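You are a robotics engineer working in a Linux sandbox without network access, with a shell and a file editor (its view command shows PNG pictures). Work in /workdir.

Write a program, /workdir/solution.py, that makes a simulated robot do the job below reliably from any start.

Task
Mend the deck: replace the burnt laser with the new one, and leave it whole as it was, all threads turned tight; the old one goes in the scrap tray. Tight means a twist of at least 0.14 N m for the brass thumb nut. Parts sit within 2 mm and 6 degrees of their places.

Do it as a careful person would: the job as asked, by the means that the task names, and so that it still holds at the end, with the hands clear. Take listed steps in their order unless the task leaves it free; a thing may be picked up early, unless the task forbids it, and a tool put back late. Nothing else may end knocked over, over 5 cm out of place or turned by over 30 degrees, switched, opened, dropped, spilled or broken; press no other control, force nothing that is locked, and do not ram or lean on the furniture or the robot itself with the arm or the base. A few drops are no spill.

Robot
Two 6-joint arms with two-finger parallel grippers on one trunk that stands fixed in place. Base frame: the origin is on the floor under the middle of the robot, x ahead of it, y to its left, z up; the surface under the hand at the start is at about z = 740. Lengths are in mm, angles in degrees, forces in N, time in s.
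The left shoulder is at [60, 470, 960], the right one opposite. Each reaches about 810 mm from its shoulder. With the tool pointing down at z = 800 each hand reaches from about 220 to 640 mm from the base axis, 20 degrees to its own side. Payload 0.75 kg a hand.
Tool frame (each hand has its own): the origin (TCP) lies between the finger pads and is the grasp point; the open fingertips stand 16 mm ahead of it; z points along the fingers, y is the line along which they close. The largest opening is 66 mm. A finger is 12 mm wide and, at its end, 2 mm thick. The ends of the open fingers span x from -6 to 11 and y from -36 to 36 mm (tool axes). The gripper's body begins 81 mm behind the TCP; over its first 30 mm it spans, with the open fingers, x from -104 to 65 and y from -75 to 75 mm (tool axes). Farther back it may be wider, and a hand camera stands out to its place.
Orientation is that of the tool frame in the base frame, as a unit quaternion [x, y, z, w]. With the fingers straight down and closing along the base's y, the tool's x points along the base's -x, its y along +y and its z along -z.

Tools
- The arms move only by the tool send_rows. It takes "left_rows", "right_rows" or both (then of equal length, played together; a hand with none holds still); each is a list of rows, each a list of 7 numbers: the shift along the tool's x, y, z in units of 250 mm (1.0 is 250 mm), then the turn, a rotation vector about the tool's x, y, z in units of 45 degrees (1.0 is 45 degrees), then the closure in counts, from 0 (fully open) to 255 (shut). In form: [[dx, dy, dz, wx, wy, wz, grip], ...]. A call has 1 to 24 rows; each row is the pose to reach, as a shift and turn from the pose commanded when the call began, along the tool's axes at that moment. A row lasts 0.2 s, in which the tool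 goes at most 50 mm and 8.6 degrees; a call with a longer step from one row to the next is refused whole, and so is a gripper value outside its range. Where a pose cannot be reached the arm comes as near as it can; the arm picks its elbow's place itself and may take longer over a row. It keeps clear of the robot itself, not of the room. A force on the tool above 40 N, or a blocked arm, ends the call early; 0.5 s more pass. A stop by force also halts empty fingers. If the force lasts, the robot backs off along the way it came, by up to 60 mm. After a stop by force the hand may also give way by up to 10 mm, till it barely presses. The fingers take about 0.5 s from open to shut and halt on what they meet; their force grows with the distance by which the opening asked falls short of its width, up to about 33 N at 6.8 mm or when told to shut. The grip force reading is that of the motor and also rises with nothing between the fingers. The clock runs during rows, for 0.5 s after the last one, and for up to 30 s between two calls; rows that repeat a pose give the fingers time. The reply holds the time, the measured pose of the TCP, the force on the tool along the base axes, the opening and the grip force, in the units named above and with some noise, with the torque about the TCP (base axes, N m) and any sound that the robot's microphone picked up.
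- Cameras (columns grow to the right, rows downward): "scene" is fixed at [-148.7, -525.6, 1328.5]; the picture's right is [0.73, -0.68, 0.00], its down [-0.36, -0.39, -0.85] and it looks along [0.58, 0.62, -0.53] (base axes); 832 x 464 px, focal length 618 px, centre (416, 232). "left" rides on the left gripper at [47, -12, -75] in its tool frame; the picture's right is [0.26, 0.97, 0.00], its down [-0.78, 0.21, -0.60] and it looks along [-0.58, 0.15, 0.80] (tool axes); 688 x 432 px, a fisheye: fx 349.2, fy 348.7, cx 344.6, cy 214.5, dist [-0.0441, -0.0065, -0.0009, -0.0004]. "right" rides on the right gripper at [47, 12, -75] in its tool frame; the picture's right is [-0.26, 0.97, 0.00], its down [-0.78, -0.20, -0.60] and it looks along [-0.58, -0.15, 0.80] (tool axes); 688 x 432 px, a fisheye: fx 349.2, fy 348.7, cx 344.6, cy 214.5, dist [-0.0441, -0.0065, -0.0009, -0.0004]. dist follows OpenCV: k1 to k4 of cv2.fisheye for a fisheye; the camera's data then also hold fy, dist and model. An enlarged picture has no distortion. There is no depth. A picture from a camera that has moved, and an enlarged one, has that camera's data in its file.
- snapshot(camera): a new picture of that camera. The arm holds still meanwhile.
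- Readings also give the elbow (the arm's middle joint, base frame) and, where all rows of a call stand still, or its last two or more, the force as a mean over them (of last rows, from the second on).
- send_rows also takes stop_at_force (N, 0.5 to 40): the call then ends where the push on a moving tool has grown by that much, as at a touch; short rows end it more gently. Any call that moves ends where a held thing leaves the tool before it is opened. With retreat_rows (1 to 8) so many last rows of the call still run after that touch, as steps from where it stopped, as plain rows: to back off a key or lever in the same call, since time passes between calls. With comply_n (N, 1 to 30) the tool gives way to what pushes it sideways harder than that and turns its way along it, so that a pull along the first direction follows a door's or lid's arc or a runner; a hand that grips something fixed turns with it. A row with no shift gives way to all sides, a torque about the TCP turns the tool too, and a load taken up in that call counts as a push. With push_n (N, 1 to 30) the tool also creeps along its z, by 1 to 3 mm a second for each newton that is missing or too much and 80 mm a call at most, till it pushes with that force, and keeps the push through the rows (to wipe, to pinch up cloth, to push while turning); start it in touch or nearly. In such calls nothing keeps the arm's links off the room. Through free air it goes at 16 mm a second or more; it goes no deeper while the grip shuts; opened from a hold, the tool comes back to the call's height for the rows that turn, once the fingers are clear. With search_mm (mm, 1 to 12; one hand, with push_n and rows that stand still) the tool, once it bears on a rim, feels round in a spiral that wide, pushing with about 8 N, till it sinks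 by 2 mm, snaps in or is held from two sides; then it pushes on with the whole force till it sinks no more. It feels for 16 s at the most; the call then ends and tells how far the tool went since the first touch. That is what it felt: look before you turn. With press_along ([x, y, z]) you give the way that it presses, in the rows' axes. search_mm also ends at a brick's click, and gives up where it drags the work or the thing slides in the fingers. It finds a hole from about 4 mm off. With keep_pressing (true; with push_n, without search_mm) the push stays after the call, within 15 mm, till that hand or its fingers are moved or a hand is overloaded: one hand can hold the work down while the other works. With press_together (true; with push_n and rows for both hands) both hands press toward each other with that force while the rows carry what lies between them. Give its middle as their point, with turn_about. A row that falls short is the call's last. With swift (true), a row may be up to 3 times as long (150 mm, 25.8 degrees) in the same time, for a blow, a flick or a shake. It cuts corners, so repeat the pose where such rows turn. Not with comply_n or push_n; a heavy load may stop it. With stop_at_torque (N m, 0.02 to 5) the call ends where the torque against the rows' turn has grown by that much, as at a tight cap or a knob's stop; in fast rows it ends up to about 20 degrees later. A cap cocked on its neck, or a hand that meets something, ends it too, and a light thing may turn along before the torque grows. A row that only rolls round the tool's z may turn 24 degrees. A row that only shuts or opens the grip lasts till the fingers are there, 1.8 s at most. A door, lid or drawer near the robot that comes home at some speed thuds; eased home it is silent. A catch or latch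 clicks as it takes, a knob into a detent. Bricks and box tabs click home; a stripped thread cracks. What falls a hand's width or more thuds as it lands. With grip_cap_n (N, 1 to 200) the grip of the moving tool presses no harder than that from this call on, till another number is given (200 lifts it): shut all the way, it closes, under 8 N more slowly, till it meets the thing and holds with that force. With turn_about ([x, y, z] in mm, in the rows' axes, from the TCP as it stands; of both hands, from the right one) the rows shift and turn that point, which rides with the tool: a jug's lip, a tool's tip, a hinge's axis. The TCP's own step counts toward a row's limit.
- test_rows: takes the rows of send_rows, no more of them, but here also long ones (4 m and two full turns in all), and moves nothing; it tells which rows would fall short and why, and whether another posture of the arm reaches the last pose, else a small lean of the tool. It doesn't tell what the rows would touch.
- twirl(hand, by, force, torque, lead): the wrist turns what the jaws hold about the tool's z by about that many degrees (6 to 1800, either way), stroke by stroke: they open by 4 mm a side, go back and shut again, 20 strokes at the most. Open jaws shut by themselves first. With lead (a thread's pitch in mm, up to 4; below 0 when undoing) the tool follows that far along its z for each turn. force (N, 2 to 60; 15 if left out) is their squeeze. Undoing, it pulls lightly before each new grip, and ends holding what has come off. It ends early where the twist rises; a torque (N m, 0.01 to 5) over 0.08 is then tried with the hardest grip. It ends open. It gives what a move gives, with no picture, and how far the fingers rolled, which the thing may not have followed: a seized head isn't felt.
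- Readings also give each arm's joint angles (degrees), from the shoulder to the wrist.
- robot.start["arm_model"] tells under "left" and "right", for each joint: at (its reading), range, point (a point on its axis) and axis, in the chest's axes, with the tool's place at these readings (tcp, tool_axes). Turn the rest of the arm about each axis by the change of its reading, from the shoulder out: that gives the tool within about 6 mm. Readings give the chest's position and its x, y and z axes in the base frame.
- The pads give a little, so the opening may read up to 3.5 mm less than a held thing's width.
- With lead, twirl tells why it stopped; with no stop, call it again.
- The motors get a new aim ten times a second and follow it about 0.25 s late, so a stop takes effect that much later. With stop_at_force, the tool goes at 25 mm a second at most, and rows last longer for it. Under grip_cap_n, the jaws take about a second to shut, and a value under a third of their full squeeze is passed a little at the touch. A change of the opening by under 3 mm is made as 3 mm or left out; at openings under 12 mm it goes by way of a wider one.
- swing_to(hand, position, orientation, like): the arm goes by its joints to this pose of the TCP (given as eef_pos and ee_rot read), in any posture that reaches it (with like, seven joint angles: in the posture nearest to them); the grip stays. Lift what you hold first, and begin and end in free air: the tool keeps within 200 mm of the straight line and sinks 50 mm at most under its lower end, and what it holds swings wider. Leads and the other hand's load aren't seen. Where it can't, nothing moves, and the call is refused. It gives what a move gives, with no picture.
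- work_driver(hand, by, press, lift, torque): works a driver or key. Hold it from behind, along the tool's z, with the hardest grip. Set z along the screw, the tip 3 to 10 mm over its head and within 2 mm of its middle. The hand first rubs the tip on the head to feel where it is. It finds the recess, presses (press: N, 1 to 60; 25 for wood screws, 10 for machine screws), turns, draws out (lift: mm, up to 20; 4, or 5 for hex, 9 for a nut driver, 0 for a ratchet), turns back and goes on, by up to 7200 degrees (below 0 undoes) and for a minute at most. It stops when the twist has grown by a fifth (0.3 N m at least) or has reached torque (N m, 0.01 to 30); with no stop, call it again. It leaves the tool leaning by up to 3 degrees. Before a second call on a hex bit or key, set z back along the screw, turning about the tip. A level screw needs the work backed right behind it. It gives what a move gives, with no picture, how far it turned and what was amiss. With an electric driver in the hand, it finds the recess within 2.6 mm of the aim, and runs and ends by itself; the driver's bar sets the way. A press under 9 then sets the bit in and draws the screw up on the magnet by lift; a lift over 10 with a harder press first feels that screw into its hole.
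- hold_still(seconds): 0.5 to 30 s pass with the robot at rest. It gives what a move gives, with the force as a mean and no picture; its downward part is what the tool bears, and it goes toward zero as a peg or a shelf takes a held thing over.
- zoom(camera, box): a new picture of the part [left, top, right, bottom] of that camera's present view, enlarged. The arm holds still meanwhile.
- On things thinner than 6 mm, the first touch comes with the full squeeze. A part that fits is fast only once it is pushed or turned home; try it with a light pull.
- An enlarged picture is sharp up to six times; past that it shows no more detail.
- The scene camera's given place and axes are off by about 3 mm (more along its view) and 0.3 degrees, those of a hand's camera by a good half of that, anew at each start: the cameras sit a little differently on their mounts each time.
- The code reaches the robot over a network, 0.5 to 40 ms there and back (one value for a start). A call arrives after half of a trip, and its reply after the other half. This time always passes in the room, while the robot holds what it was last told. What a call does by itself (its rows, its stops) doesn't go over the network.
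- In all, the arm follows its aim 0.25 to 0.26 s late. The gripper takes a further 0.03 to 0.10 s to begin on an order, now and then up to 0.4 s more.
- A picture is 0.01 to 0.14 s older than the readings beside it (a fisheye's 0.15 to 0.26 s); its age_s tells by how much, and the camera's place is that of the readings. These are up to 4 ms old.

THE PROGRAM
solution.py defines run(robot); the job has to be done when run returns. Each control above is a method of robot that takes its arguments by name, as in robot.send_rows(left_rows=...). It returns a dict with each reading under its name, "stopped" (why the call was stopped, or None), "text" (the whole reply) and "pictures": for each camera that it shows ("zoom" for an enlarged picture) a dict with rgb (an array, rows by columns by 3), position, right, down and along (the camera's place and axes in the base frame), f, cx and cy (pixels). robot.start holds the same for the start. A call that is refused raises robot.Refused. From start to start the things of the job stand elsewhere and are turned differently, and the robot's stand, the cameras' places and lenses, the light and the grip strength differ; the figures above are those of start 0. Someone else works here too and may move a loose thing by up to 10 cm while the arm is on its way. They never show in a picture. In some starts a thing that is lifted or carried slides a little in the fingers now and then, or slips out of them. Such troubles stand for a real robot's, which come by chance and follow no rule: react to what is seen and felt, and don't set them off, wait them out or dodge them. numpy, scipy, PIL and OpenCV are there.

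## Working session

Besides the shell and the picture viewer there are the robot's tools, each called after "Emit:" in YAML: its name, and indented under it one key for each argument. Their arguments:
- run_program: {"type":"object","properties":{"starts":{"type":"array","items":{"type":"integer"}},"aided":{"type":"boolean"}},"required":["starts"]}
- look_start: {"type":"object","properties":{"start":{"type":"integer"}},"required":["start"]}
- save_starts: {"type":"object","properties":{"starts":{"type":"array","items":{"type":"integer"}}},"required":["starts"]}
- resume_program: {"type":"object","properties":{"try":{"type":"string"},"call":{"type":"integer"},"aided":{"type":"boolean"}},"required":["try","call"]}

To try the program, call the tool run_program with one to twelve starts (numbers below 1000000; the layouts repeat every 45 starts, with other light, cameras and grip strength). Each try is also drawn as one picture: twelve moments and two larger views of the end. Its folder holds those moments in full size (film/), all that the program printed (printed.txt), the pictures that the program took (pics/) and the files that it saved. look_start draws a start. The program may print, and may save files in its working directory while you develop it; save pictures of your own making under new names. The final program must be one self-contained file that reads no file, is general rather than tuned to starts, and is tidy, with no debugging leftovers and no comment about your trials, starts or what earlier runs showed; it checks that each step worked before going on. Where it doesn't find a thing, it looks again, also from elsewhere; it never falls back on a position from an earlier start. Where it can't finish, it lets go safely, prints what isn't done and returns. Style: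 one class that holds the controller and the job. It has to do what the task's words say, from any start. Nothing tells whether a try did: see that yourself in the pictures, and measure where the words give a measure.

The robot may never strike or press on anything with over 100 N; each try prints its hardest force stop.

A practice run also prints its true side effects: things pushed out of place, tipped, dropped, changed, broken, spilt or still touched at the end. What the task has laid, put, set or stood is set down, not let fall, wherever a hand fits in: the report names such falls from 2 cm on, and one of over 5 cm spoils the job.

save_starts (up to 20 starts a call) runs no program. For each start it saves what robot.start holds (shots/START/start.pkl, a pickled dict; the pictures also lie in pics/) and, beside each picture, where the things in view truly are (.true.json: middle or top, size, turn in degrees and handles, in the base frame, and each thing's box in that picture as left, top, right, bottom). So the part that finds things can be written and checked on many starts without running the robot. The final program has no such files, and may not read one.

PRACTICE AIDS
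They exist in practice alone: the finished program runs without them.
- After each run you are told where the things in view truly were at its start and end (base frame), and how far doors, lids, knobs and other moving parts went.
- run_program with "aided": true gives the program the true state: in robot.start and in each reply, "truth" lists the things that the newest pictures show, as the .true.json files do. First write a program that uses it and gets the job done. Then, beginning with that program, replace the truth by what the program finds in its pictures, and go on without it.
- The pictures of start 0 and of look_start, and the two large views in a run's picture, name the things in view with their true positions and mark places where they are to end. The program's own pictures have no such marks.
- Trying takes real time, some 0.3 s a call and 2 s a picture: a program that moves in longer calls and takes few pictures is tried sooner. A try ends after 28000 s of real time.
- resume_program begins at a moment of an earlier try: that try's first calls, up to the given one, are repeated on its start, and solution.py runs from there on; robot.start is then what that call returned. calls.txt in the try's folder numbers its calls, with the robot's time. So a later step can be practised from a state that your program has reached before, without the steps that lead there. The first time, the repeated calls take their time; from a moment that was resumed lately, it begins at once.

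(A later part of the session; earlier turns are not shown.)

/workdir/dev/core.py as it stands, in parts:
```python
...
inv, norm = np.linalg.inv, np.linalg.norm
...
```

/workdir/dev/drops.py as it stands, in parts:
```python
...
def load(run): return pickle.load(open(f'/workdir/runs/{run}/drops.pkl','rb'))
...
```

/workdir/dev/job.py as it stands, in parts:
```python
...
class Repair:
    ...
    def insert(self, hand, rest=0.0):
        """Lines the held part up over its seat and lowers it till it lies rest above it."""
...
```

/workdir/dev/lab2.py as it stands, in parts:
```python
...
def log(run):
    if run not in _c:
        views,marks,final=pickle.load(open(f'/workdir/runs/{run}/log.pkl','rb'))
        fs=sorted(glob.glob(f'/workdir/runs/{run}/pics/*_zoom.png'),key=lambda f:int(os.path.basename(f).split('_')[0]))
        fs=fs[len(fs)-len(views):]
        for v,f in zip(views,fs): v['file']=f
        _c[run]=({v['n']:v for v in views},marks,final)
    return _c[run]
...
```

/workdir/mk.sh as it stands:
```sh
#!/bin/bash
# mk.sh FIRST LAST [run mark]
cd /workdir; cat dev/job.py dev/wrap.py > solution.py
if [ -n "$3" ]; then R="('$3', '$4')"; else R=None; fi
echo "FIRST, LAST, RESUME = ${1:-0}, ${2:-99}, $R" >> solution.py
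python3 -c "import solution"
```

Emit:
run_program:
  starts: [143,117,123,126,128,129,131,132,91,94]
  aided: false

```text
start 143: the program ran to its end; ended at 879 s after 711 calls; force stops 2, the hardest at 40 N; side effects: none; picture: runs/057_start143/film.png
truly, at the start (base frame, mm): new laser middle [488.0, -283.0, 756.0], turned -29.0 degrees; clamp bridge middle [515.0, -90.0, 798.0], turned -90.0 degrees; laser clip middle [515.0, -126.0, 782.0], turned -90.0 degrees; brass thumb nut middle [515.0, -20.0, 808.0], turned -90.0 degrees; brass thumb nut middle [515.0, -160.0, 808.0], turned -90.0 degrees; burnt laser middle [515.0, -116.0, 776.0], turned -90.0 degrees; scrap tray top [505.0, 77.0, 752.0], turned 64.0 degrees; scrap tray middle [505.0, 77.0, 759.0], turned 64.0 degrees; blue job tray middle [475.0, -90.0, 767.0], turned -90.0 degrees; drive deck chassis middle [515.0, -90.0, 779.0], turned -90.0 degrees; leaflet middle [730.0, -90.0, 873.0], turned -90.0 degrees
truly, at the end (base frame, mm): new laser middle [523.0, -122.0, 776.0], turned -90.0 degrees; clamp bridge middle [524.0, -97.0, 798.0], turned -90.0 degrees; laser clip middle [524.0, -132.0, 782.0], turned -90.0 degrees; brass thumb nut middle [523.0, -26.0, 808.0], turned -9.0 degrees; brass thumb nut middle [524.0, -166.0, 808.0], turned -13.0 degrees; burnt laser middle [507.0, 77.0, 760.0], turned -75.0 degrees; scrap tray top [506.0, 77.0, 752.0], turned 64.0 degrees; blue job tray middle [476.0, -90.0, 767.0], turned -90.0 degrees; drive deck chassis middle [524.0, -96.0, 779.0], turned -90.0 degrees; scrap tray middle [506.0, 77.0, 759.0], turned 64.0 degrees
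541 s: the right nut did not enter its seat
841 s: stopped in row 10 (right hand): the force on the tool passed its limit at 40 N (the readings are from after the stop); the commanded pose is now the measured one
855 s: stopped in row 6 (right hand): the force on the tool passed its limit at 40 N (the readings are from after the stop); the commanded pose is now the measured one
The deck is mended.

start 117: the program ran to its end; ended at 792 s after 617 calls; force stops 0; side effects: none; picture: runs/057_start117/film.png
truly, at the start (base frame, mm): new laser middle [379.0, -283.0, 756.0], turned 24.0 degrees; clamp bridge middle [415.0, -90.0, 798.0], turned -90.0 degrees; laser clip middle [415.0, -126.0, 782.0], turned -90.0 degrees; brass thumb nut middle [415.0, -20.0, 808.0], turned -90.0 degrees; brass thumb nut middle [415.0, -160.0, 808.0], turned -90.0 degrees; burnt laser middle [415.0, -116.0, 776.0], turned -90.0 degrees; scrap tray top [430.0, 125.0, 752.0], turned -90.0 degrees; scrap tray middle [430.0, 125.0, 759.0], turned -90.0 degrees; drive deck chassis middle [415.0, -90.0, 779.0], turned -90.0 degrees; blue job tray middle [375.0, -90.0, 767.0], turned -90.0 degrees; leaflet middle [630.0, -90.0, 873.0], turned -90.0 degrees
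truly, at the end (base frame, mm): new laser middle [414.0, -120.0, 776.0], turned -90.0 degrees; clamp bridge middle [414.0, -94.0, 798.0], turned -90.0 degrees; laser clip middle [414.0, -130.0, 782.0], turned -90.0 degrees; brass thumb nut middle [414.0, -24.0, 808.0], turned -7.0 degrees; brass thumb nut middle [414.0, -164.0, 808.0], turned -16.0 degrees; burnt laser middle [431.0, 125.0, 760.0], turned -90.0 degrees; scrap tray top [430.0, 125.0, 752.0], turned -90.0 degrees; scrap tray middle [430.0, 125.0, 759.0], turned -90.0 degrees; drive deck chassis middle [414.0, -94.0, 779.0], turned -90.0 degrees; blue job tray middle [375.0, -90.0, 767.0], turned -90.0 degrees
The deck is mended.

start 123: the program ran to its end; ended at 759 s after 596 calls; force stops 0; side effects: none; picture: runs/057_start123/film.png
truly, at the start (base frame, mm): new laser middle [419.0, -315.0, 756.0], turned 136.0 degrees; clamp bridge middle [365.0, -90.0, 798.0], turned -90.0 degrees; laser clip middle [365.0, -126.0, 782.0], turned -90.0 degrees; brass thumb nut middle [365.0, -20.0, 808.0], turned -90.0 degrees; brass thumb nut middle [365.0, -160.0, 808.0], turned -90.0 degrees; burnt laser middle [365.0, -116.0, 776.0], turned -90.0 degrees; scrap tray top [380.0, 125.0, 752.0], turned -90.0 degrees; scrap tray middle [380.0, 125.0, 759.0], turned -90.0 degrees; drive deck chassis middle [365.0, -90.0, 779.0], turned -90.0 degrees; blue job tray middle [325.0, -90.0, 767.0], turned -90.0 degrees; leaflet middle [580.0, -90.0, 873.0], turned -90.0 degrees
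truly, at the end (base frame, mm): new laser middle [368.0, -115.0, 776.0], turned -90.0 degrees; clamp bridge middle [368.0, -89.0, 798.0], turned -90.0 degrees; laser clip middle [368.0, -125.0, 782.0], turned -90.0 degrees; brass thumb nut middle [368.0, -19.0, 808.0], turned -14.0 degrees; brass thumb nut middle [368.0, -159.0, 808.0], turned -18.0 degrees; burnt laser middle [380.0, 124.0, 760.0], turned -87.0 degrees; scrap tray top [380.0, 125.0, 752.0], turned -90.0 degrees; scrap tray middle [380.0, 125.0, 759.0], turned -90.0 degrees; drive deck chassis middle [368.0, -89.0, 779.0], turned -90.0 degrees; blue job tray middle [325.0, -90.0, 767.0], turned -90.0 degrees; leaflet middle [580.0, -90.0, 873.0], turned -90.0 degrees
The deck is mended.

start 126: the program ran to its end; ended at 763 s after 590 calls; force stops 0; side effects: none; picture: runs/057_start126/film.png
truly, at the start (base frame, mm): new laser middle [294.0, 34.0, 756.0], turned 49.0 degrees; clamp bridge middle [365.0, -90.0, 798.0], turned -90.0 degrees; laser clip middle [365.0, -126.0, 782.0], turned -90.0 degrees; brass thumb nut middle [365.0, -20.0, 808.0], turned -90.0 degrees; brass thumb nut middle [365.0, -160.0, 808.0], turned -90.0 degrees; burnt laser middle [365.0, -116.0, 776.0], turned -90.0 degrees; scrap tray top [380.0, 125.0, 752.0], turned -90.0 degrees; scrap tray middle [380.0, 125.0, 759.0], turned -90.0 degrees; drive deck chassis middle [365.0, -90.0, 779.0], turned -90.0 degrees; blue job tray middle [325.0, -90.0, 767.0], turned -90.0 degrees; leaflet middle [580.0, -90.0, 873.0], turned -90.0 degrees
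truly, at the end (base frame, mm): new laser middle [361.0, -118.0, 776.0], turned -88.0 degrees; clamp bridge middle [359.0, -92.0, 798.0], turned -88.0 degrees; laser clip middle [361.0, -128.0, 782.0], turned -88.0 degrees; brass thumb nut middle [357.0, -22.0, 808.0], turned -4.0 degrees; brass thumb nut middle [362.0, -162.0, 808.0], turned 5.0 degrees; burnt laser middle [381.0, 123.0, 760.0], turned -29.0 degrees; scrap tray top [380.0, 125.0, 752.0], turned -90.0 degrees; scrap tray middle [380.0, 125.0, 759.0], turned -90.0 degrees; drive deck chassis middle [360.0, -92.0, 779.0], turned -88.0 degrees; blue job tray middle [325.0, -90.0, 767.0], turned -90.0 degrees; leaflet middle [580.0, -90.0, 873.0], turned -90.0 degrees
The deck is mended.

start 128: the program ran to its end; ended at 751 s after 601 calls; force stops 0; side effects: none; picture: runs/057_start128/film.png
truly, at the start (base frame, mm): new laser middle [314.0, -281.0, 756.0], turned -74.0 degrees; clamp bridge middle [365.0, -140.0, 798.0], turned -90.0 degrees; laser clip middle [365.0, -176.0, 782.0], turned -90.0 degrees; brass thumb nut middle [365.0, -70.0, 808.0], turned -90.0 degrees; brass thumb nut middle [365.0, -210.0, 808.0], turned -90.0 degrees; burnt laser middle [365.0, -166.0, 776.0], turned -90.0 degrees; scrap tray top [380.0, 75.0, 752.0], turned -90.0 degrees; scrap tray middle [380.0, 75.0, 759.0], turned -90.0 degrees; drive deck chassis middle [365.0, -140.0, 779.0], turned -90.0 degrees; blue job tray middle [325.0, -140.0, 767.0], turned -90.0 degrees; leaflet middle [580.0, -140.0, 873.0], turned -90.0 degrees
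truly, at the end (base frame, mm): new laser middle [360.0, -169.0, 776.0], turned -89.0 degrees; clamp bridge middle [359.0, -144.0, 798.0], turned -89.0 degrees; laser clip middle [360.0, -179.0, 782.0], turned -89.0 degrees; brass thumb nut middle [358.0, -74.0, 808.0], turned -6.0 degrees; brass thumb nut middle [361.0, -213.0, 808.0], turned -17.0 degrees; burnt laser middle [380.0, 74.0, 760.0], turned -89.0 degrees; scrap tray top [380.0, 75.0, 752.0], turned -90.0 degrees; drive deck chassis middle [360.0, -143.0, 779.0], turned -89.0 degrees; blue job tray middle [325.0, -140.0, 767.0], turned -90.0 degrees; leaflet middle [580.0, -140.0, 873.0], turned -90.0 degrees; scrap tray middle [380.0, 75.0, 759.0], turned -90.0 degrees
The deck is mended.

start 129: the program ran to its end; ended at 943 s after 726 calls; force stops 0; side effects: none; picture: runs/057_start129/film.png
truly, at the start (base frame, mm): new laser middle [616.0, -338.0, 756.0], turned 169.0 degrees; clamp bridge middle [515.0, -90.0, 798.0], turned -90.0 degrees; laser clip middle [515.0, -126.0, 782.0], turned -90.0 degrees; brass thumb nut middle [515.0, -20.0, 808.0], turned -90.0 degrees; brass thumb nut middle [515.0, -160.0, 808.0], turned -90.0 degrees; burnt laser middle [515.0, -116.0, 776.0], turned -90.0 degrees; scrap tray top [530.0, 125.0, 752.0], turned -90.0 degrees; blue job tray middle [475.0, -90.0, 767.0], turned -90.0 degrees; drive deck chassis middle [515.0, -90.0, 779.0], turned -90.0 degrees; scrap tray middle [530.0, 125.0, 759.0], turned -90.0 degrees; leaflet middle [730.0, -90.0, 873.0], turned -90.0 degrees
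truly, at the end (base frame, mm): new laser middle [521.0, -119.0, 776.0], turned -90.0 degrees; clamp bridge middle [521.0, -94.0, 798.0], turned -90.0 degrees; laser clip middle [522.0, -129.0, 782.0], turned -90.0 degrees; brass thumb nut middle [522.0, -23.0, 808.0], turned -23.0 degrees; brass thumb nut middle [521.0, -163.0, 808.0], turned -29.0 degrees; burnt laser middle [532.0, 124.0, 760.0], turned -88.0 degrees; scrap tray top [530.0, 125.0, 752.0], turned -90.0 degrees; blue job tray middle [475.0, -90.0, 767.0], turned -90.0 degrees; scrap tray middle [530.0, 125.0, 759.0], turned -90.0 degrees; drive deck chassis middle [522.0, -93.0, 779.0], turned -90.0 degrees
506 s: the bridge slipped from the right hand
506 s: stopped in row 1 (right hand): the held thing left the tool; the commanded pose is now the measured one
The deck is mended.

start 131: the program ran to its end; ended at 816 s after 625 calls; force stops 0; side effects: none; picture: runs/057_start131/film.png
truly, at the start (base frame, mm): new laser middle [438.0, -303.0, 756.0], turned 117.0 degrees; clamp bridge middle [465.0, -140.0, 798.0], turned -90.0 degrees; laser clip middle [465.0, -176.0, 782.0], turned -90.0 degrees; brass thumb nut middle [465.0, -70.0, 808.0], turned -90.0 degrees; brass thumb nut middle [465.0, -210.0, 808.0], turned -90.0 degrees; burnt laser middle [465.0, -166.0, 776.0], turned -90.0 degrees; scrap tray top [426.0, 18.0, 752.0], turned 159.0 degrees; scrap tray middle [426.0, 18.0, 759.0], turned 159.0 degrees; blue job tray middle [425.0, -140.0, 767.0], turned -90.0 degrees; drive deck chassis middle [465.0, -140.0, 779.0], turned -90.0 degrees; leaflet middle [685.0, -161.0, 873.0], turned -90.0 degrees
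truly, at the end (base frame, mm): new laser middle [464.0, -168.0, 776.0], turned -90.0 degrees; clamp bridge middle [465.0, -141.0, 798.0], turned -90.0 degrees; laser clip middle [465.0, -178.0, 782.0], turned -90.0 degrees; brass thumb nut middle [465.0, -72.0, 808.0], turned -5.0 degrees; brass thumb nut middle [464.0, -212.0, 808.0], turned -13.0 degrees; burnt laser middle [426.0, 18.0, 760.0], turned -150.0 degrees; scrap tray top [426.0, 18.0, 752.0], turned 160.0 degrees; blue job tray middle [425.0, -140.0, 767.0], turned -90.0 degrees; drive deck chassis middle [465.0, -142.0, 779.0], turned -90.0 degrees
441 s: the bridge slipped from the right hand
The deck is mended.

start 132: the program ran to its end; ended at 888 s after 653 calls; force stops 0; side effects: none; picture: runs/057_start132/film.png
truly, at the start (base frame, mm): new laser middle [419.0, -133.0, 762.0], turned 130.0 degrees; clamp bridge middle [365.0, 10.0, 798.0], turned -90.0 degrees; laser clip middle [365.0, -26.0, 782.0], turned -90.0 degrees; brass thumb nut middle [365.0, 80.0, 808.0], turned -90.0 degrees; brass thumb nut middle [365.0, -60.0, 808.0], turned -90.0 degrees; burnt laser middle [365.0, -16.0, 776.0], turned -90.0 degrees; scrap tray top [337.0, 171.0, 752.0], turned 85.0 degrees; scrap tray middle [337.0, 171.0, 759.0], turned 85.0 degrees; drive deck chassis middle [365.0, 10.0, 779.0], turned -90.0 degrees; blue job tray middle [325.0, 10.0, 767.0], turned -90.0 degrees; leaflet middle [580.0, 10.0, 873.0], turned -90.0 degrees
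truly, at the end (base frame, mm): new laser middle [359.0, -20.0, 776.0], turned -91.0 degrees; clamp bridge middle [359.0, 6.0, 798.0], turned -91.0 degrees; laser clip middle [359.0, -30.0, 782.0], turned -91.0 degrees; brass thumb nut middle [360.0, 76.0, 808.0], turned -14.0 degrees; brass thumb nut middle [358.0, -64.0, 808.0], turned -18.0 degrees; burnt laser middle [337.0, 171.0, 760.0], turned -90.0 degrees; scrap tray top [337.0, 171.0, 752.0], turned 85.0 degrees; scrap tray middle [337.0, 171.0, 759.0], turned 85.0 degrees; white parts box inner wall middle [272.0, -700.0, 741.0], turned to 0.0 degrees (shut 90.0, open 0.0); white parts box wall top middle [272.0, -725.0, 741.0], turned to -0.0 degrees (shut 90.0, open 0.0); white parts box left front ear middle [381.0, -749.0, 741.0], turned to -0.0 degrees (shut 90.0, open 0.0); white parts box front wall middle [272.0, -751.0, 741.0], turned to -0.0 degrees (shut 90.0, open 0.0)
truly, parts that move: white parts box inner wall turns from 90 (shut) to 0 (open) degrees: 0 at the start, 0 to 0 on the way, 0 at the end; white parts box wall top turns from 90 (shut) to 0 (open) degrees: -0 at the start, -0 to -0 on the way, -0 at the end; white parts box left front ear turns from 90 (shut) to 0 (open) degrees: -0 at the start, -0 to -0 on the way, -0 at the end; white parts box front wall turns from 90 (shut) to 0 (open) degrees: -0 at the start, -0 to -0 on the way, -0 at the end
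257 s: something lies under the bridge
386 s: the new laser is not where it was
The deck is mended.

start 91: the program ran to its end; ended at 794 s after 642 calls; force stops 0; side effects: none; picture: runs/057_start91/film.png
truly, at the start (base frame, mm): new laser middle [425.0, -249.0, 756.0], turned -167.0 degrees; clamp bridge middle [465.0, -40.0, 798.0], turned -90.0 degrees; laser clip middle [465.0, -76.0, 782.0], turned -90.0 degrees; brass thumb nut middle [465.0, 30.0, 808.0], turned -90.0 degrees; brass thumb nut middle [465.0, -110.0, 808.0], turned -90.0 degrees; burnt laser middle [465.0, -66.0, 776.0], turned -90.0 degrees; scrap tray top [480.0, 175.0, 752.0], turned -90.0 degrees; scrap tray middle [480.0, 175.0, 759.0], turned -90.0 degrees; drive deck chassis middle [465.0, -40.0, 779.0], turned -90.0 degrees; blue job tray middle [425.0, -40.0, 767.0], turned -90.0 degrees; leaflet middle [680.0, -40.0, 873.0], turned -90.0 degrees
truly, at the end (base frame, mm): new laser middle [457.0, -62.0, 776.0], turned -89.0 degrees; clamp bridge middle [456.0, -36.0, 798.0], turned -89.0 degrees; laser clip middle [458.0, -72.0, 782.0], turned -89.0 degrees; brass thumb nut middle [456.0, 34.0, 808.0], turned -11.0 degrees; brass thumb nut middle [458.0, -106.0, 808.0], turned -9.0 degrees; burnt laser middle [478.0, 173.0, 760.0], turned -89.0 degrees; scrap tray top [480.0, 175.0, 752.0], turned -90.0 degrees; scrap tray middle [480.0, 175.0, 759.0], turned -90.0 degrees; white parts box inner wall middle [372.0, -750.0, 741.0], turned to 0.0 degrees (shut 90.0, open 0.0); white parts box wall top middle [372.0, -775.0, 741.0], turned to -0.0 degrees (shut 90.0, open 0.0)
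truly, parts that move: white parts box inner wall turns from 90 (shut) to 0 (open) degrees: 0 at the start, 0 to 0 on the way, 0 at the end; white parts box wall top turns from 90 (shut) to 0 (open) degrees: -0 at the start, -0 to -0 on the way, -0 at the end
733 s: the left nut is not between the fingers
The deck is mended.

start 94: the program ran to its end; ended at 854 s after 663 calls; force stops 0; side effects: none; picture: runs/057_start94/film.png
truly, at the start (base frame, mm): new laser middle [515.0, -304.0, 756.0], turned -49.0 degrees; clamp bridge middle [465.0, -40.0, 798.0], turned -90.0 degrees; laser clip middle [465.0, -76.0, 782.0], turned -90.0 degrees; brass thumb nut middle [465.0, 30.0, 808.0], turned -90.0 degrees; brass thumb nut middle [465.0, -110.0, 808.0], turned -90.0 degrees; burnt laser middle [465.0, -66.0, 776.0], turned -90.0 degrees; scrap tray top [480.0, 175.0, 752.0], turned -90.0 degrees; scrap tray middle [480.0, 175.0, 759.0], turned -90.0 degrees; blue job tray middle [425.0, -40.0, 767.0], turned -90.0 degrees; drive deck chassis middle [465.0, -40.0, 779.0], turned -90.0 degrees; leaflet middle [680.0, -40.0, 873.0], turned -90.0 degrees
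truly, at the end (base frame, mm): new laser middle [456.0, -58.0, 776.0], turned -90.0 degrees; clamp bridge middle [456.0, -32.0, 798.0], turned -90.0 degrees; laser clip middle [456.0, -68.0, 782.0], turned -90.0 degrees; brass thumb nut middle [456.0, 38.0, 808.0], turned -5.0 degrees; brass thumb nut middle [457.0, -102.0, 808.0], turned -1.0 degrees; burnt laser middle [480.0, 175.0, 760.0], turned -91.0 degrees; scrap tray top [480.0, 175.0, 752.0], turned -90.0 degrees; scrap tray middle [480.0, 175.0, 759.0], turned -90.0 degrees; white parts box inner wall middle [372.0, -750.0, 741.0], turned to 0.0 degrees (shut 90.0, open 0.0); blue job tray middle [425.0, -40.0, 767.0], turned -90.0 degrees
truly, parts that move: white parts box inner wall turns from 90 (shut) to 0 (open) degrees: 0 at the start, 0 to 0 on the way, 0 at the end; white parts box wall top turns from 90 (shut) to 0 (open) degrees: -0 at the start, -0 to -0 on the way, -0 at the end
689 s: the left nut did not enter its seat
The deck is mended.
```

```bash
cd /workdir && ls runs/057_start143; tail -42 runs/057_start143/calls.txt | cut -c1-200
```

```text
calls.txt
film
film.png
pics
printed.txt
solution.py
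670 832.1 s hold_still
671 832.1 s zoom
672 833.2 s send_rows
673 834.2 s hold_still
674 834.2 s zoom
675 836.1 s send_rows
676 836.8 s send_rows
677 838.5 s send_rows
678 841.0 s send_rows
679 841.7 s swing_to
680 842.9 s send_rows
681 844.0 s send_rows
682 844.8 s send_rows
683 845.8 s hold_still
684 845.8 s zoom
685 846.9 s send_rows
686 847.9 s hold_still
687 847.9 s zoom
688 849.8 s send_rows
689 850.5 s send_rows
690 851.3 s send_rows
691 852.9 s send_rows
692 854.6 s send_rows
693 855.3 s swing_to
694 856.5 s send_rows
695 857.6 s send_rows
696 858.4 s send_rows
697 859.4 s hold_still
698 859.4 s zoom
699 860.5 s send_rows
700 861.5 s hold_still
701 861.5 s zoom
702 863.6 s send_rows
703 864.3 s send_rows
704 865.1 s send_rows
705 866.7 s send_rows
706 871.5 s send_rows
707 872.6 s send_rows
708 873.8 s send_rows
709 874.8 s hold_still
710 874.8 s zoom
711 879.5 s send_rows
```

View /workdir/runs/057_start132/film.png

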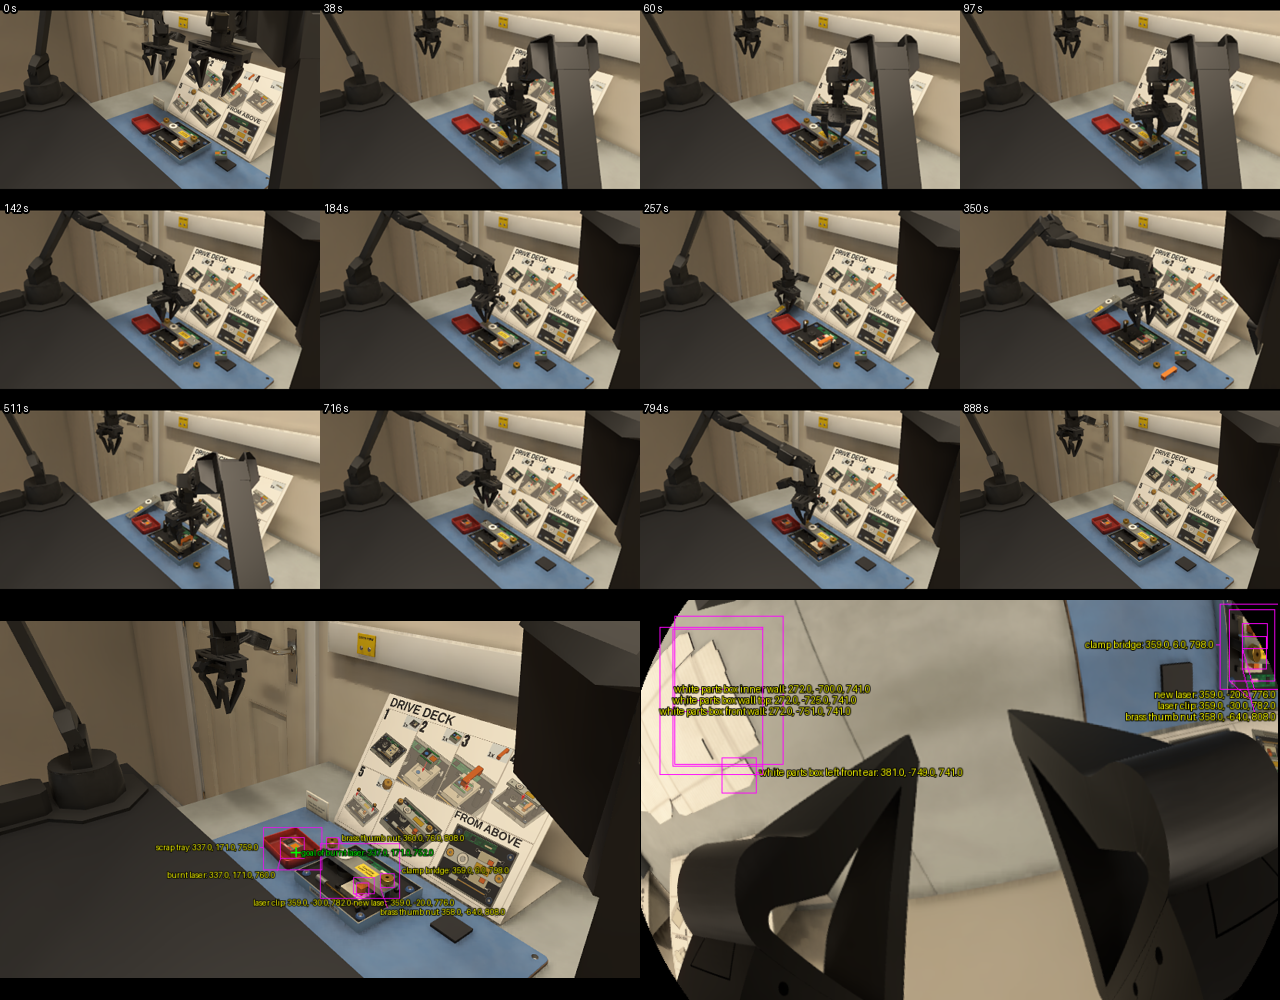

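```bash
cd /workdir && ./mk.sh 0 99
```

```text
(no output)
```

Emit:
run_program:
  starts: [143,132,91]
  aided: true

```text
start 143: the program ran to its end; ended at 351 s after 259 calls; force stops 3, the hardest at 43 N; side effects: drive chassis was pushed out of place; picture: runs/058_start143/film.png
truly, at the start (base frame, mm): new laser middle [488.0, -283.0, 756.0], turned -29.0 degrees; clamp bridge middle [515.0, -90.0, 798.0], turned -90.0 degrees; laser clip middle [515.0, -126.0, 782.0], turned -90.0 degrees; brass thumb nut middle [515.0, -20.0, 808.0], turned -90.0 degrees; brass thumb nut middle [515.0, -160.0, 808.0], turned -90.0 degrees; burnt laser middle [515.0, -116.0, 776.0], turned -90.0 degrees; scrap tray top [505.0, 77.0, 752.0], turned 64.0 degrees; scrap tray middle [505.0, 77.0, 759.0], turned 64.0 degrees; blue job tray middle [475.0, -90.0, 767.0], turned -90.0 degrees; drive deck chassis middle [515.0, -90.0, 779.0], turned -90.0 degrees; leaflet middle [730.0, -90.0, 873.0], turned -90.0 degrees
truly, at the end (base frame, mm): new laser middle [423.0, -293.0, 756.0], turned -22.0 degrees; clamp bridge middle [413.0, -339.0, 755.0], turned 157.0 degrees; laser clip middle [459.0, -190.0, 781.0], turned -86.0 degrees; brass thumb nut middle [567.0, -328.0, 754.0], turned 23.0 degrees; brass thumb nut middle [441.0, -268.0, 754.0], turned 2.0 degrees; burnt laser middle [458.0, -180.0, 776.0], turned -86.0 degrees; scrap tray top [505.0, 77.0, 752.0], turned 64.0 degrees; drive deck chassis middle [457.0, -154.0, 779.0], turned -86.0 degrees; blue job tray middle [475.0, -90.0, 767.0], turned -90.0 degrees; scrap tray middle [505.0, 77.0, 759.0], turned 64.0 degrees
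277 s: something lies under the bridge
284 s: something lies under the bridge
292 s: something lies under the bridge
299 s: stopped in row 5 (right hand): the force on the tool passed its limit at 40 N (the readings are from after the stop); the commanded pose is now the measured one
307 s: something lies under the bridge
320 s: stopped in row 5 (right hand): the force on the tool passed its limit at 40 N (the readings are from after the stop); the commanded pose is now the measured one
328 s: stopped in row 5 (right hand): the force on the tool passed its limit at 43 N (the readings are from after the stop); the commanded pose is now the measured one
336 s: something lies under the bridge
Not done: take off the bridge; take off the clip; put the burnt laser in the scrap tray; fit the new laser; fit the clip; fit the bridge; fasten the right nut; fasten the left nut; push the deck back

start 132: the program ran to its end; ended at 860 s after 625 calls; force stops 0; side effects: none; picture: runs/058_start132/film.png
truly, at the start (base frame, mm): new laser middle [419.0, -133.0, 762.0], turned 130.0 degrees; clamp bridge middle [365.0, 10.0, 798.0], turned -90.0 degrees; laser clip middle [365.0, -26.0, 782.0], turned -90.0 degrees; brass thumb nut middle [365.0, 80.0, 808.0], turned -90.0 degrees; brass thumb nut middle [365.0, -60.0, 808.0], turned -90.0 degrees; burnt laser middle [365.0, -16.0, 776.0], turned -90.0 degrees; scrap tray top [337.0, 171.0, 752.0], turned 85.0 degrees; scrap tray middle [337.0, 171.0, 759.0], turned 85.0 degrees; drive deck chassis middle [365.0, 10.0, 779.0], turned -90.0 degrees; blue job tray middle [325.0, 10.0, 767.0], turned -90.0 degrees; leaflet middle [580.0, 10.0, 873.0], turned -90.0 degrees
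truly, at the end (base frame, mm): new laser middle [358.0, -18.0, 776.0], turned -90.0 degrees; clamp bridge middle [359.0, 8.0, 798.0], turned -90.0 degrees; laser clip middle [358.0, -28.0, 782.0], turned -90.0 degrees; brass thumb nut middle [359.0, 78.0, 808.0], turned -17.0 degrees; brass thumb nut middle [358.0, -62.0, 808.0], turned -9.0 degrees; burnt laser middle [339.0, 168.0, 760.0], turned -89.0 degrees; scrap tray top [337.0, 171.0, 752.0], turned 85.0 degrees; scrap tray middle [337.0, 171.0, 759.0], turned 85.0 degrees; white parts box inner wall middle [272.0, -700.0, 741.0], turned to 0.0 degrees (shut 90.0, open 0.0); white parts box wall top middle [272.0, -725.0, 741.0], turned to -0.0 degrees (shut 90.0, open 0.0); white parts box left front ear middle [381.0, -749.0, 741.0], turned to -0.0 degrees (shut 90.0, open 0.0); white parts box front wall middle [272.0, -751.0, 741.0], turned to -0.0 degrees (shut 90.0, open 0.0)
truly, parts that move: white parts box inner wall turns from 90 (shut) to 0 (open) degrees: 0 at the start, 0 to 0 on the way, 0 at the end; white parts box wall top turns from 90 (shut) to 0 (open) degrees: -0 at the start, -0 to -0 on the way, -0 at the end; white parts box left front ear turns from 90 (shut) to 0 (open) degrees: -0 at the start, -0 to -0 on the way, -0 at the end; white parts box front wall turns from 90 (shut) to 0 (open) degrees: -0 at the start, -0 to -0 on the way, -0 at the end
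335 s: the new laser is not where it was
The deck is mended.

start 91: the program ran to its end; ended at 904 s after 654 calls; force stops 0; side effects: none; picture: runs/058_start91/film.png
truly, at the start (base frame, mm): new laser middle [425.0, -249.0, 756.0], turned -167.0 degrees; clamp bridge middle [465.0, -40.0, 798.0], turned -90.0 degrees; laser clip middle [465.0, -76.0, 782.0], turned -90.0 degrees; brass thumb nut middle [465.0, 30.0, 808.0], turned -90.0 degrees; brass thumb nut middle [465.0, -110.0, 808.0], turned -90.0 degrees; burnt laser middle [465.0, -66.0, 776.0], turned -90.0 degrees; scrap tray top [480.0, 175.0, 752.0], turned -90.0 degrees; scrap tray middle [480.0, 175.0, 759.0], turned -90.0 degrees; drive deck chassis middle [465.0, -40.0, 779.0], turned -90.0 degrees; blue job tray middle [425.0, -40.0, 767.0], turned -90.0 degrees; leaflet middle [680.0, -40.0, 873.0], turned -90.0 degrees
truly, at the end (base frame, mm): new laser middle [467.0, -69.0, 776.0], turned -90.0 degrees; clamp bridge middle [467.0, -43.0, 798.0], turned -90.0 degrees; laser clip middle [467.0, -79.0, 782.0], turned -90.0 degrees; brass thumb nut middle [467.0, 27.0, 808.0], turned -4.0 degrees; brass thumb nut middle [467.0, -113.0, 808.0], turned -12.0 degrees; burnt laser middle [480.0, 174.0, 760.0], turned -88.0 degrees; scrap tray top [480.0, 175.0, 752.0], turned -90.0 degrees; scrap tray middle [480.0, 175.0, 759.0], turned -90.0 degrees; white parts box inner wall middle [372.0, -750.0, 741.0], turned to 0.0 degrees (shut 90.0, open 0.0)
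truly, parts that move: white parts box inner wall turns from 90 (shut) to 0 (open) degrees: 0 at the start, 0 to 0 on the way, 0 at the end
343 s: the burnt laser is not where it was
The deck is mended.
```

```bash
cd /workdir && cat > dev/moved.py <<'E'
import sys; sys.path.insert(0,'/workdir/dev')
import lab2, numpy as np
r,name=sys.argv[1:3]; V,marks,_=lab2.log(r); last=None
for n,v in V.items():
    t=[x for x in v['truth'] or [] if x['name']==name and 'centre' in x]
    if t:
        c=np.array(t[0]['centre'])
        if last is None or np.linalg.norm(c-last[1])>4: print(n,round(v['t']),c,t[0]['yaw'],'prev seen',last and last[0],'tool',v['hand'],v['tool'][:3,3].round(),v['held'])
        last=(n,c)
E
python3 dev/moved.py 058_start143 "new laser"; grep "=====\|spot\| put \|scan" runs/058_start143/trace.txt | sed 's/np.float64//g; s/array//' | cut -c1-110; echo; python3 dev/moved.py 058_start132 "new laser" | head -3; python3 dev/moved.py 058_start91 "burnt laser" | head -6
```

```text
6 7 [ 488. -283.  756.] -29.0 prev seen None tool left [233. 201. 958.] None
49 64 [ 408. -307.  756.] -30.0 prev seen 43 tool right [ 457. -221.  821.] None
236 323 [ 419. -299.  756.] -27.0 prev seen 227 tool right [ 416. -341.  849.] bridge
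257 348 [ 423. -293.  756.] -22.0 prev seen 250 tool right [ 410. -343.  787.] None
   0.0 #0 ===== survey
  14.4 #12 scan scrap tray 1498 0.84 [512.83  61.44 739.49] -25.86
  14.4 #12 scan new laser 4035 0.56 [ 492.78 -313.19  750.5 ] 61.19
  33.2 #22 ===== draw_near
  52.1 #37 ===== take_off right nut
 139.3 #98 spot bridge (([ 411., -335.]), (59.367956273894706), (0.0), (10.067121933672862))
 139.3 #98 spot right nut (([ 435., -272.]), (-0.16060976483734268), (3.8284541303792695e-15), (17.94051815830
 146.9 #101 put right nut [-1.66  1.22 -0.72  0.07  0.43 -0.24]
 150.4 #105 ===== take_off left nut
 243.4 #169 spot bridge (([ 408., -335.]), (60.83421046406283), (0.0), (10.229733828323866))
 243.4 #169 spot left nut (([ 561., -329.]), (-1.4772735002877215), (1.0589346619949917e-14), (9.2977264252036
 252.1 #172 put left nut [-0.95  1.11 -0.13 -0.12  0.15 -0.06]
 255.6 #176 ===== take_off bridge
 270.8 #191 spot bridge (([ 408., -335.]), (62.263758888321256), (1.1244534071962817e-14), (10.29330335927766)
 277.1 #194 put bridge [ -7.53  -0.92 -12.93  -0.77   2.04  -0.26]
 280.0 #198 spot bridge (([ 411., -338.]), (62.78766342211202), (1.0947100418971404e-14), (18.28752839915677))
 284.4 #201 put bridge [ -8.29  -0.58 -12.63  -0.59   1.98  -0.33]
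 287.2 #205 spot bridge (([ 411., -338.]), (63.00986916324814), (1.127929190665608e-14), (15.34984223132849))
 291.5 #208 put bridge [ -6.91   0.43 -12.66  -0.57   1.62  -0.11]
 294.3 #212 spot bridge (([ 411., -338.]), (63.23864832879524), (1.0854558359049092e-14), (16.43869402437656))
 302.4 #220 spot bridge (([ 411., -338.]), (63.49353541470548), (1.1144208379479592e-14), (14.907640830709902)
 306.8 #223 put bridge [ -6.62   0.48 -13.05  -0.33   1.67  -0.1 ]
 309.6 #227 spot bridge (([ 411., -338.]), (-116.035072222617), (1.0996279732303571e-14), (-1.4654612978626869
 322.9 #236 spot bridge (([ 405., -335.]), (-114.99992887636527), (1.1106601563027034e-14), (16.96383227519440
 331.0 #244 spot bridge (([ 390., -323.]), (-144.30307907336686), (1.0986379928362553e-14), (5.825621725544973
 336.2 #247 put bridge [ -5.17  -1.37 -12.41  -0.8    1.6   -0.03]
 336.2 #247 ===== empty_hands
 338.9 #250 spot bridge (([ 405., -341.]), (-114.00810629419611), (1.0923379320179382e-14), (17.90048524439288
 344.1 #253 put bridge [-1.32  0.09  1.55  0.08 -0.11  0.23]
 347.9 #257 ===== withdraw

6 8 [ 419. -133.  762.] 130.0 prev seen None tool left [230. 198. 959.] None
270 431 [ 419. -132.  775.] 130.0 prev seen 265 tool right [ 420. -124.  792.] new laser
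273 433 [ 419. -131.  831.] 130.0 prev seen 270 tool right [ 420. -124.  848.] new laser
6 7 [465. -66. 776.] -90.0 prev seen None tool left [229. 200. 958.] None
36 56 [ 400. -140.  776.] -90.0 prev seen 28 tool right [ 404. -120.  849.] None
230 318 [ 399. -141.  791.] -89.0 prev seen 225 tool right [ 398. -137.  809.] burnt laser
233 320 [ 399. -141.  831.] -89.0 prev seen 230 tool right [ 398. -137.  849.] burnt laser
240 329 [340.  22. 756.] -88.0 prev seen 233 tool right [339.  28. 795.] None
248 343 [405.   3. 756.] -88.0 prev seen 245 tool left [335.  23. 785.] None
```

```bash
cd /workdir && python3 - <<'E'
import pickle,glob,numpy as np,sys
sys.path.insert(0,'dev'); import job as J
np.set_printoptions(precision=0,suppress=True)
for f in sorted(glob.glob('runs/0[45]*/calls.pkl')):
    C=pickle.load(open(f,'rb')); out=[]
    for i,c in enumerate(C):
        w=c.get('who') or []
        if 'drag' in w and 'glide' in w and 'straddle' not in w and 'rise' not in w and 'travel' not in w:
            h=c['hand']; p=C[i-1]
            out.append('%s d%s F%s>%s%s'%(h[0],np.array(c[h+'_eef_pos'])-p[h+'_eef_pos'],np.array(p[h+'_ft_force']),np.array(c[h+'_ft_force']),' STOP' if c['stopped'] else ''))
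    if out: print(f[5:-10],' | '.join(out).replace('.','').replace('  ',' '))
E
```

```text
043_start67 r d[-55 -53 -0] F[-1 0 -0]>[16 13 -0] | r d[67 54 -1] F[-0 -0 1]>[-26 -21  6] | r d[4 3 0] F[-26 -21  6]>[-23 -17 -4]
043_start71 r d[-53 -4 -0] F[-4 -3 -1]>[18 10 4] | r d[55 4 0] F[8 8 3]>[-20 -18 -5]
047_start32 r d[10 8 0] F[2 3 1]>[-12 -13 -6]
047_start33 r d[8 9 0] F[-2 -4 0]>[-7 -7 1]
047_start34 r d[ 5 5 -0] F[2 2 3]>[-13 -13  0]
047_start37 r d[-17 -14  0] F[3 3 0]>[17 14 -0] | r d[25 20 -1] F[ 4 2 -1]>[-18 -14 -0]
047_start40 r d[-54 36  0] F[ 4 3 -0]>[18 9 2] | r d[ 59 -44  1] F[-3 -5 -0]>[-21 -19 -4]
047_start42 l d[ 7 -5 -0] F[ 3 -5 1]>[-13 12 -1]
051_start51 l d[-45 60 -0] F[-2 2 -0]>[ 7 -9 -1]
056_start103 r d[ 6 7 -1] F[-4 -2 -0]>[-8 -8 1]
056_start104 l d[-34 -1  0] F[-9 9 -0]>[11 -2 0] | l d[43 10 0] F[-5 5 1]>[ 1 -0 -4]
056_start106 r d[-38 -38 -0] F[-13 -12 -2]>[16 17 0] | r d[43 38 -0] F[3 3 1]>[-19 -18  1]
056_start112 r d[-63 -60  0] F[2 1 1]>[17 13 -2] | r d[-0 -0 0] F[17 13 -2]>[6 6 0] | r d[66 52 -0] F[-1 -0 1]>[-27 -21  7] | r d[13 11 0] F[-27 -21  7]>[-3 -5 3]
056_start114 l d[ 5 -2 -0] F[ 3 -4 0]>[-7 6 -1]
056_start96 l d[-51 57 -0] F[ 12 -12 -0]>[ 5 -6 0] | l d[ 56 -61 -0] F[ 4 -3 3]>[-24 26  4] | l d[ 4 -4 0] F[-24 26  4]>[-20 19 -5]
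056_start97 l d[-34 -1 -0] F[-3 2 -0]>[16 -6 -0] | l d[39 7 0] F[-2 4 1]>[-16 16 -5]
056_start98 r d[-51 -57  0] F[1 0 1]>[12 9 1]
058_start143 r d[-56 -63  0] F[3 2 1]>[19 16 -7] | r d[-0 -0 -0] F[19 16 -7]>[4 6 1]
058_start91 r d[-57 -66  0] F[14 14 2]>[15 15 -8] | r d[-8 -9 0] F[15 15 -8]>[ 9 10 0] | r d[59 60 -1] F[-6 -6 -0]>[-22 -23  6] | r d[17 18 0] F[-22 -23  6]>[-11 -12  1]
```

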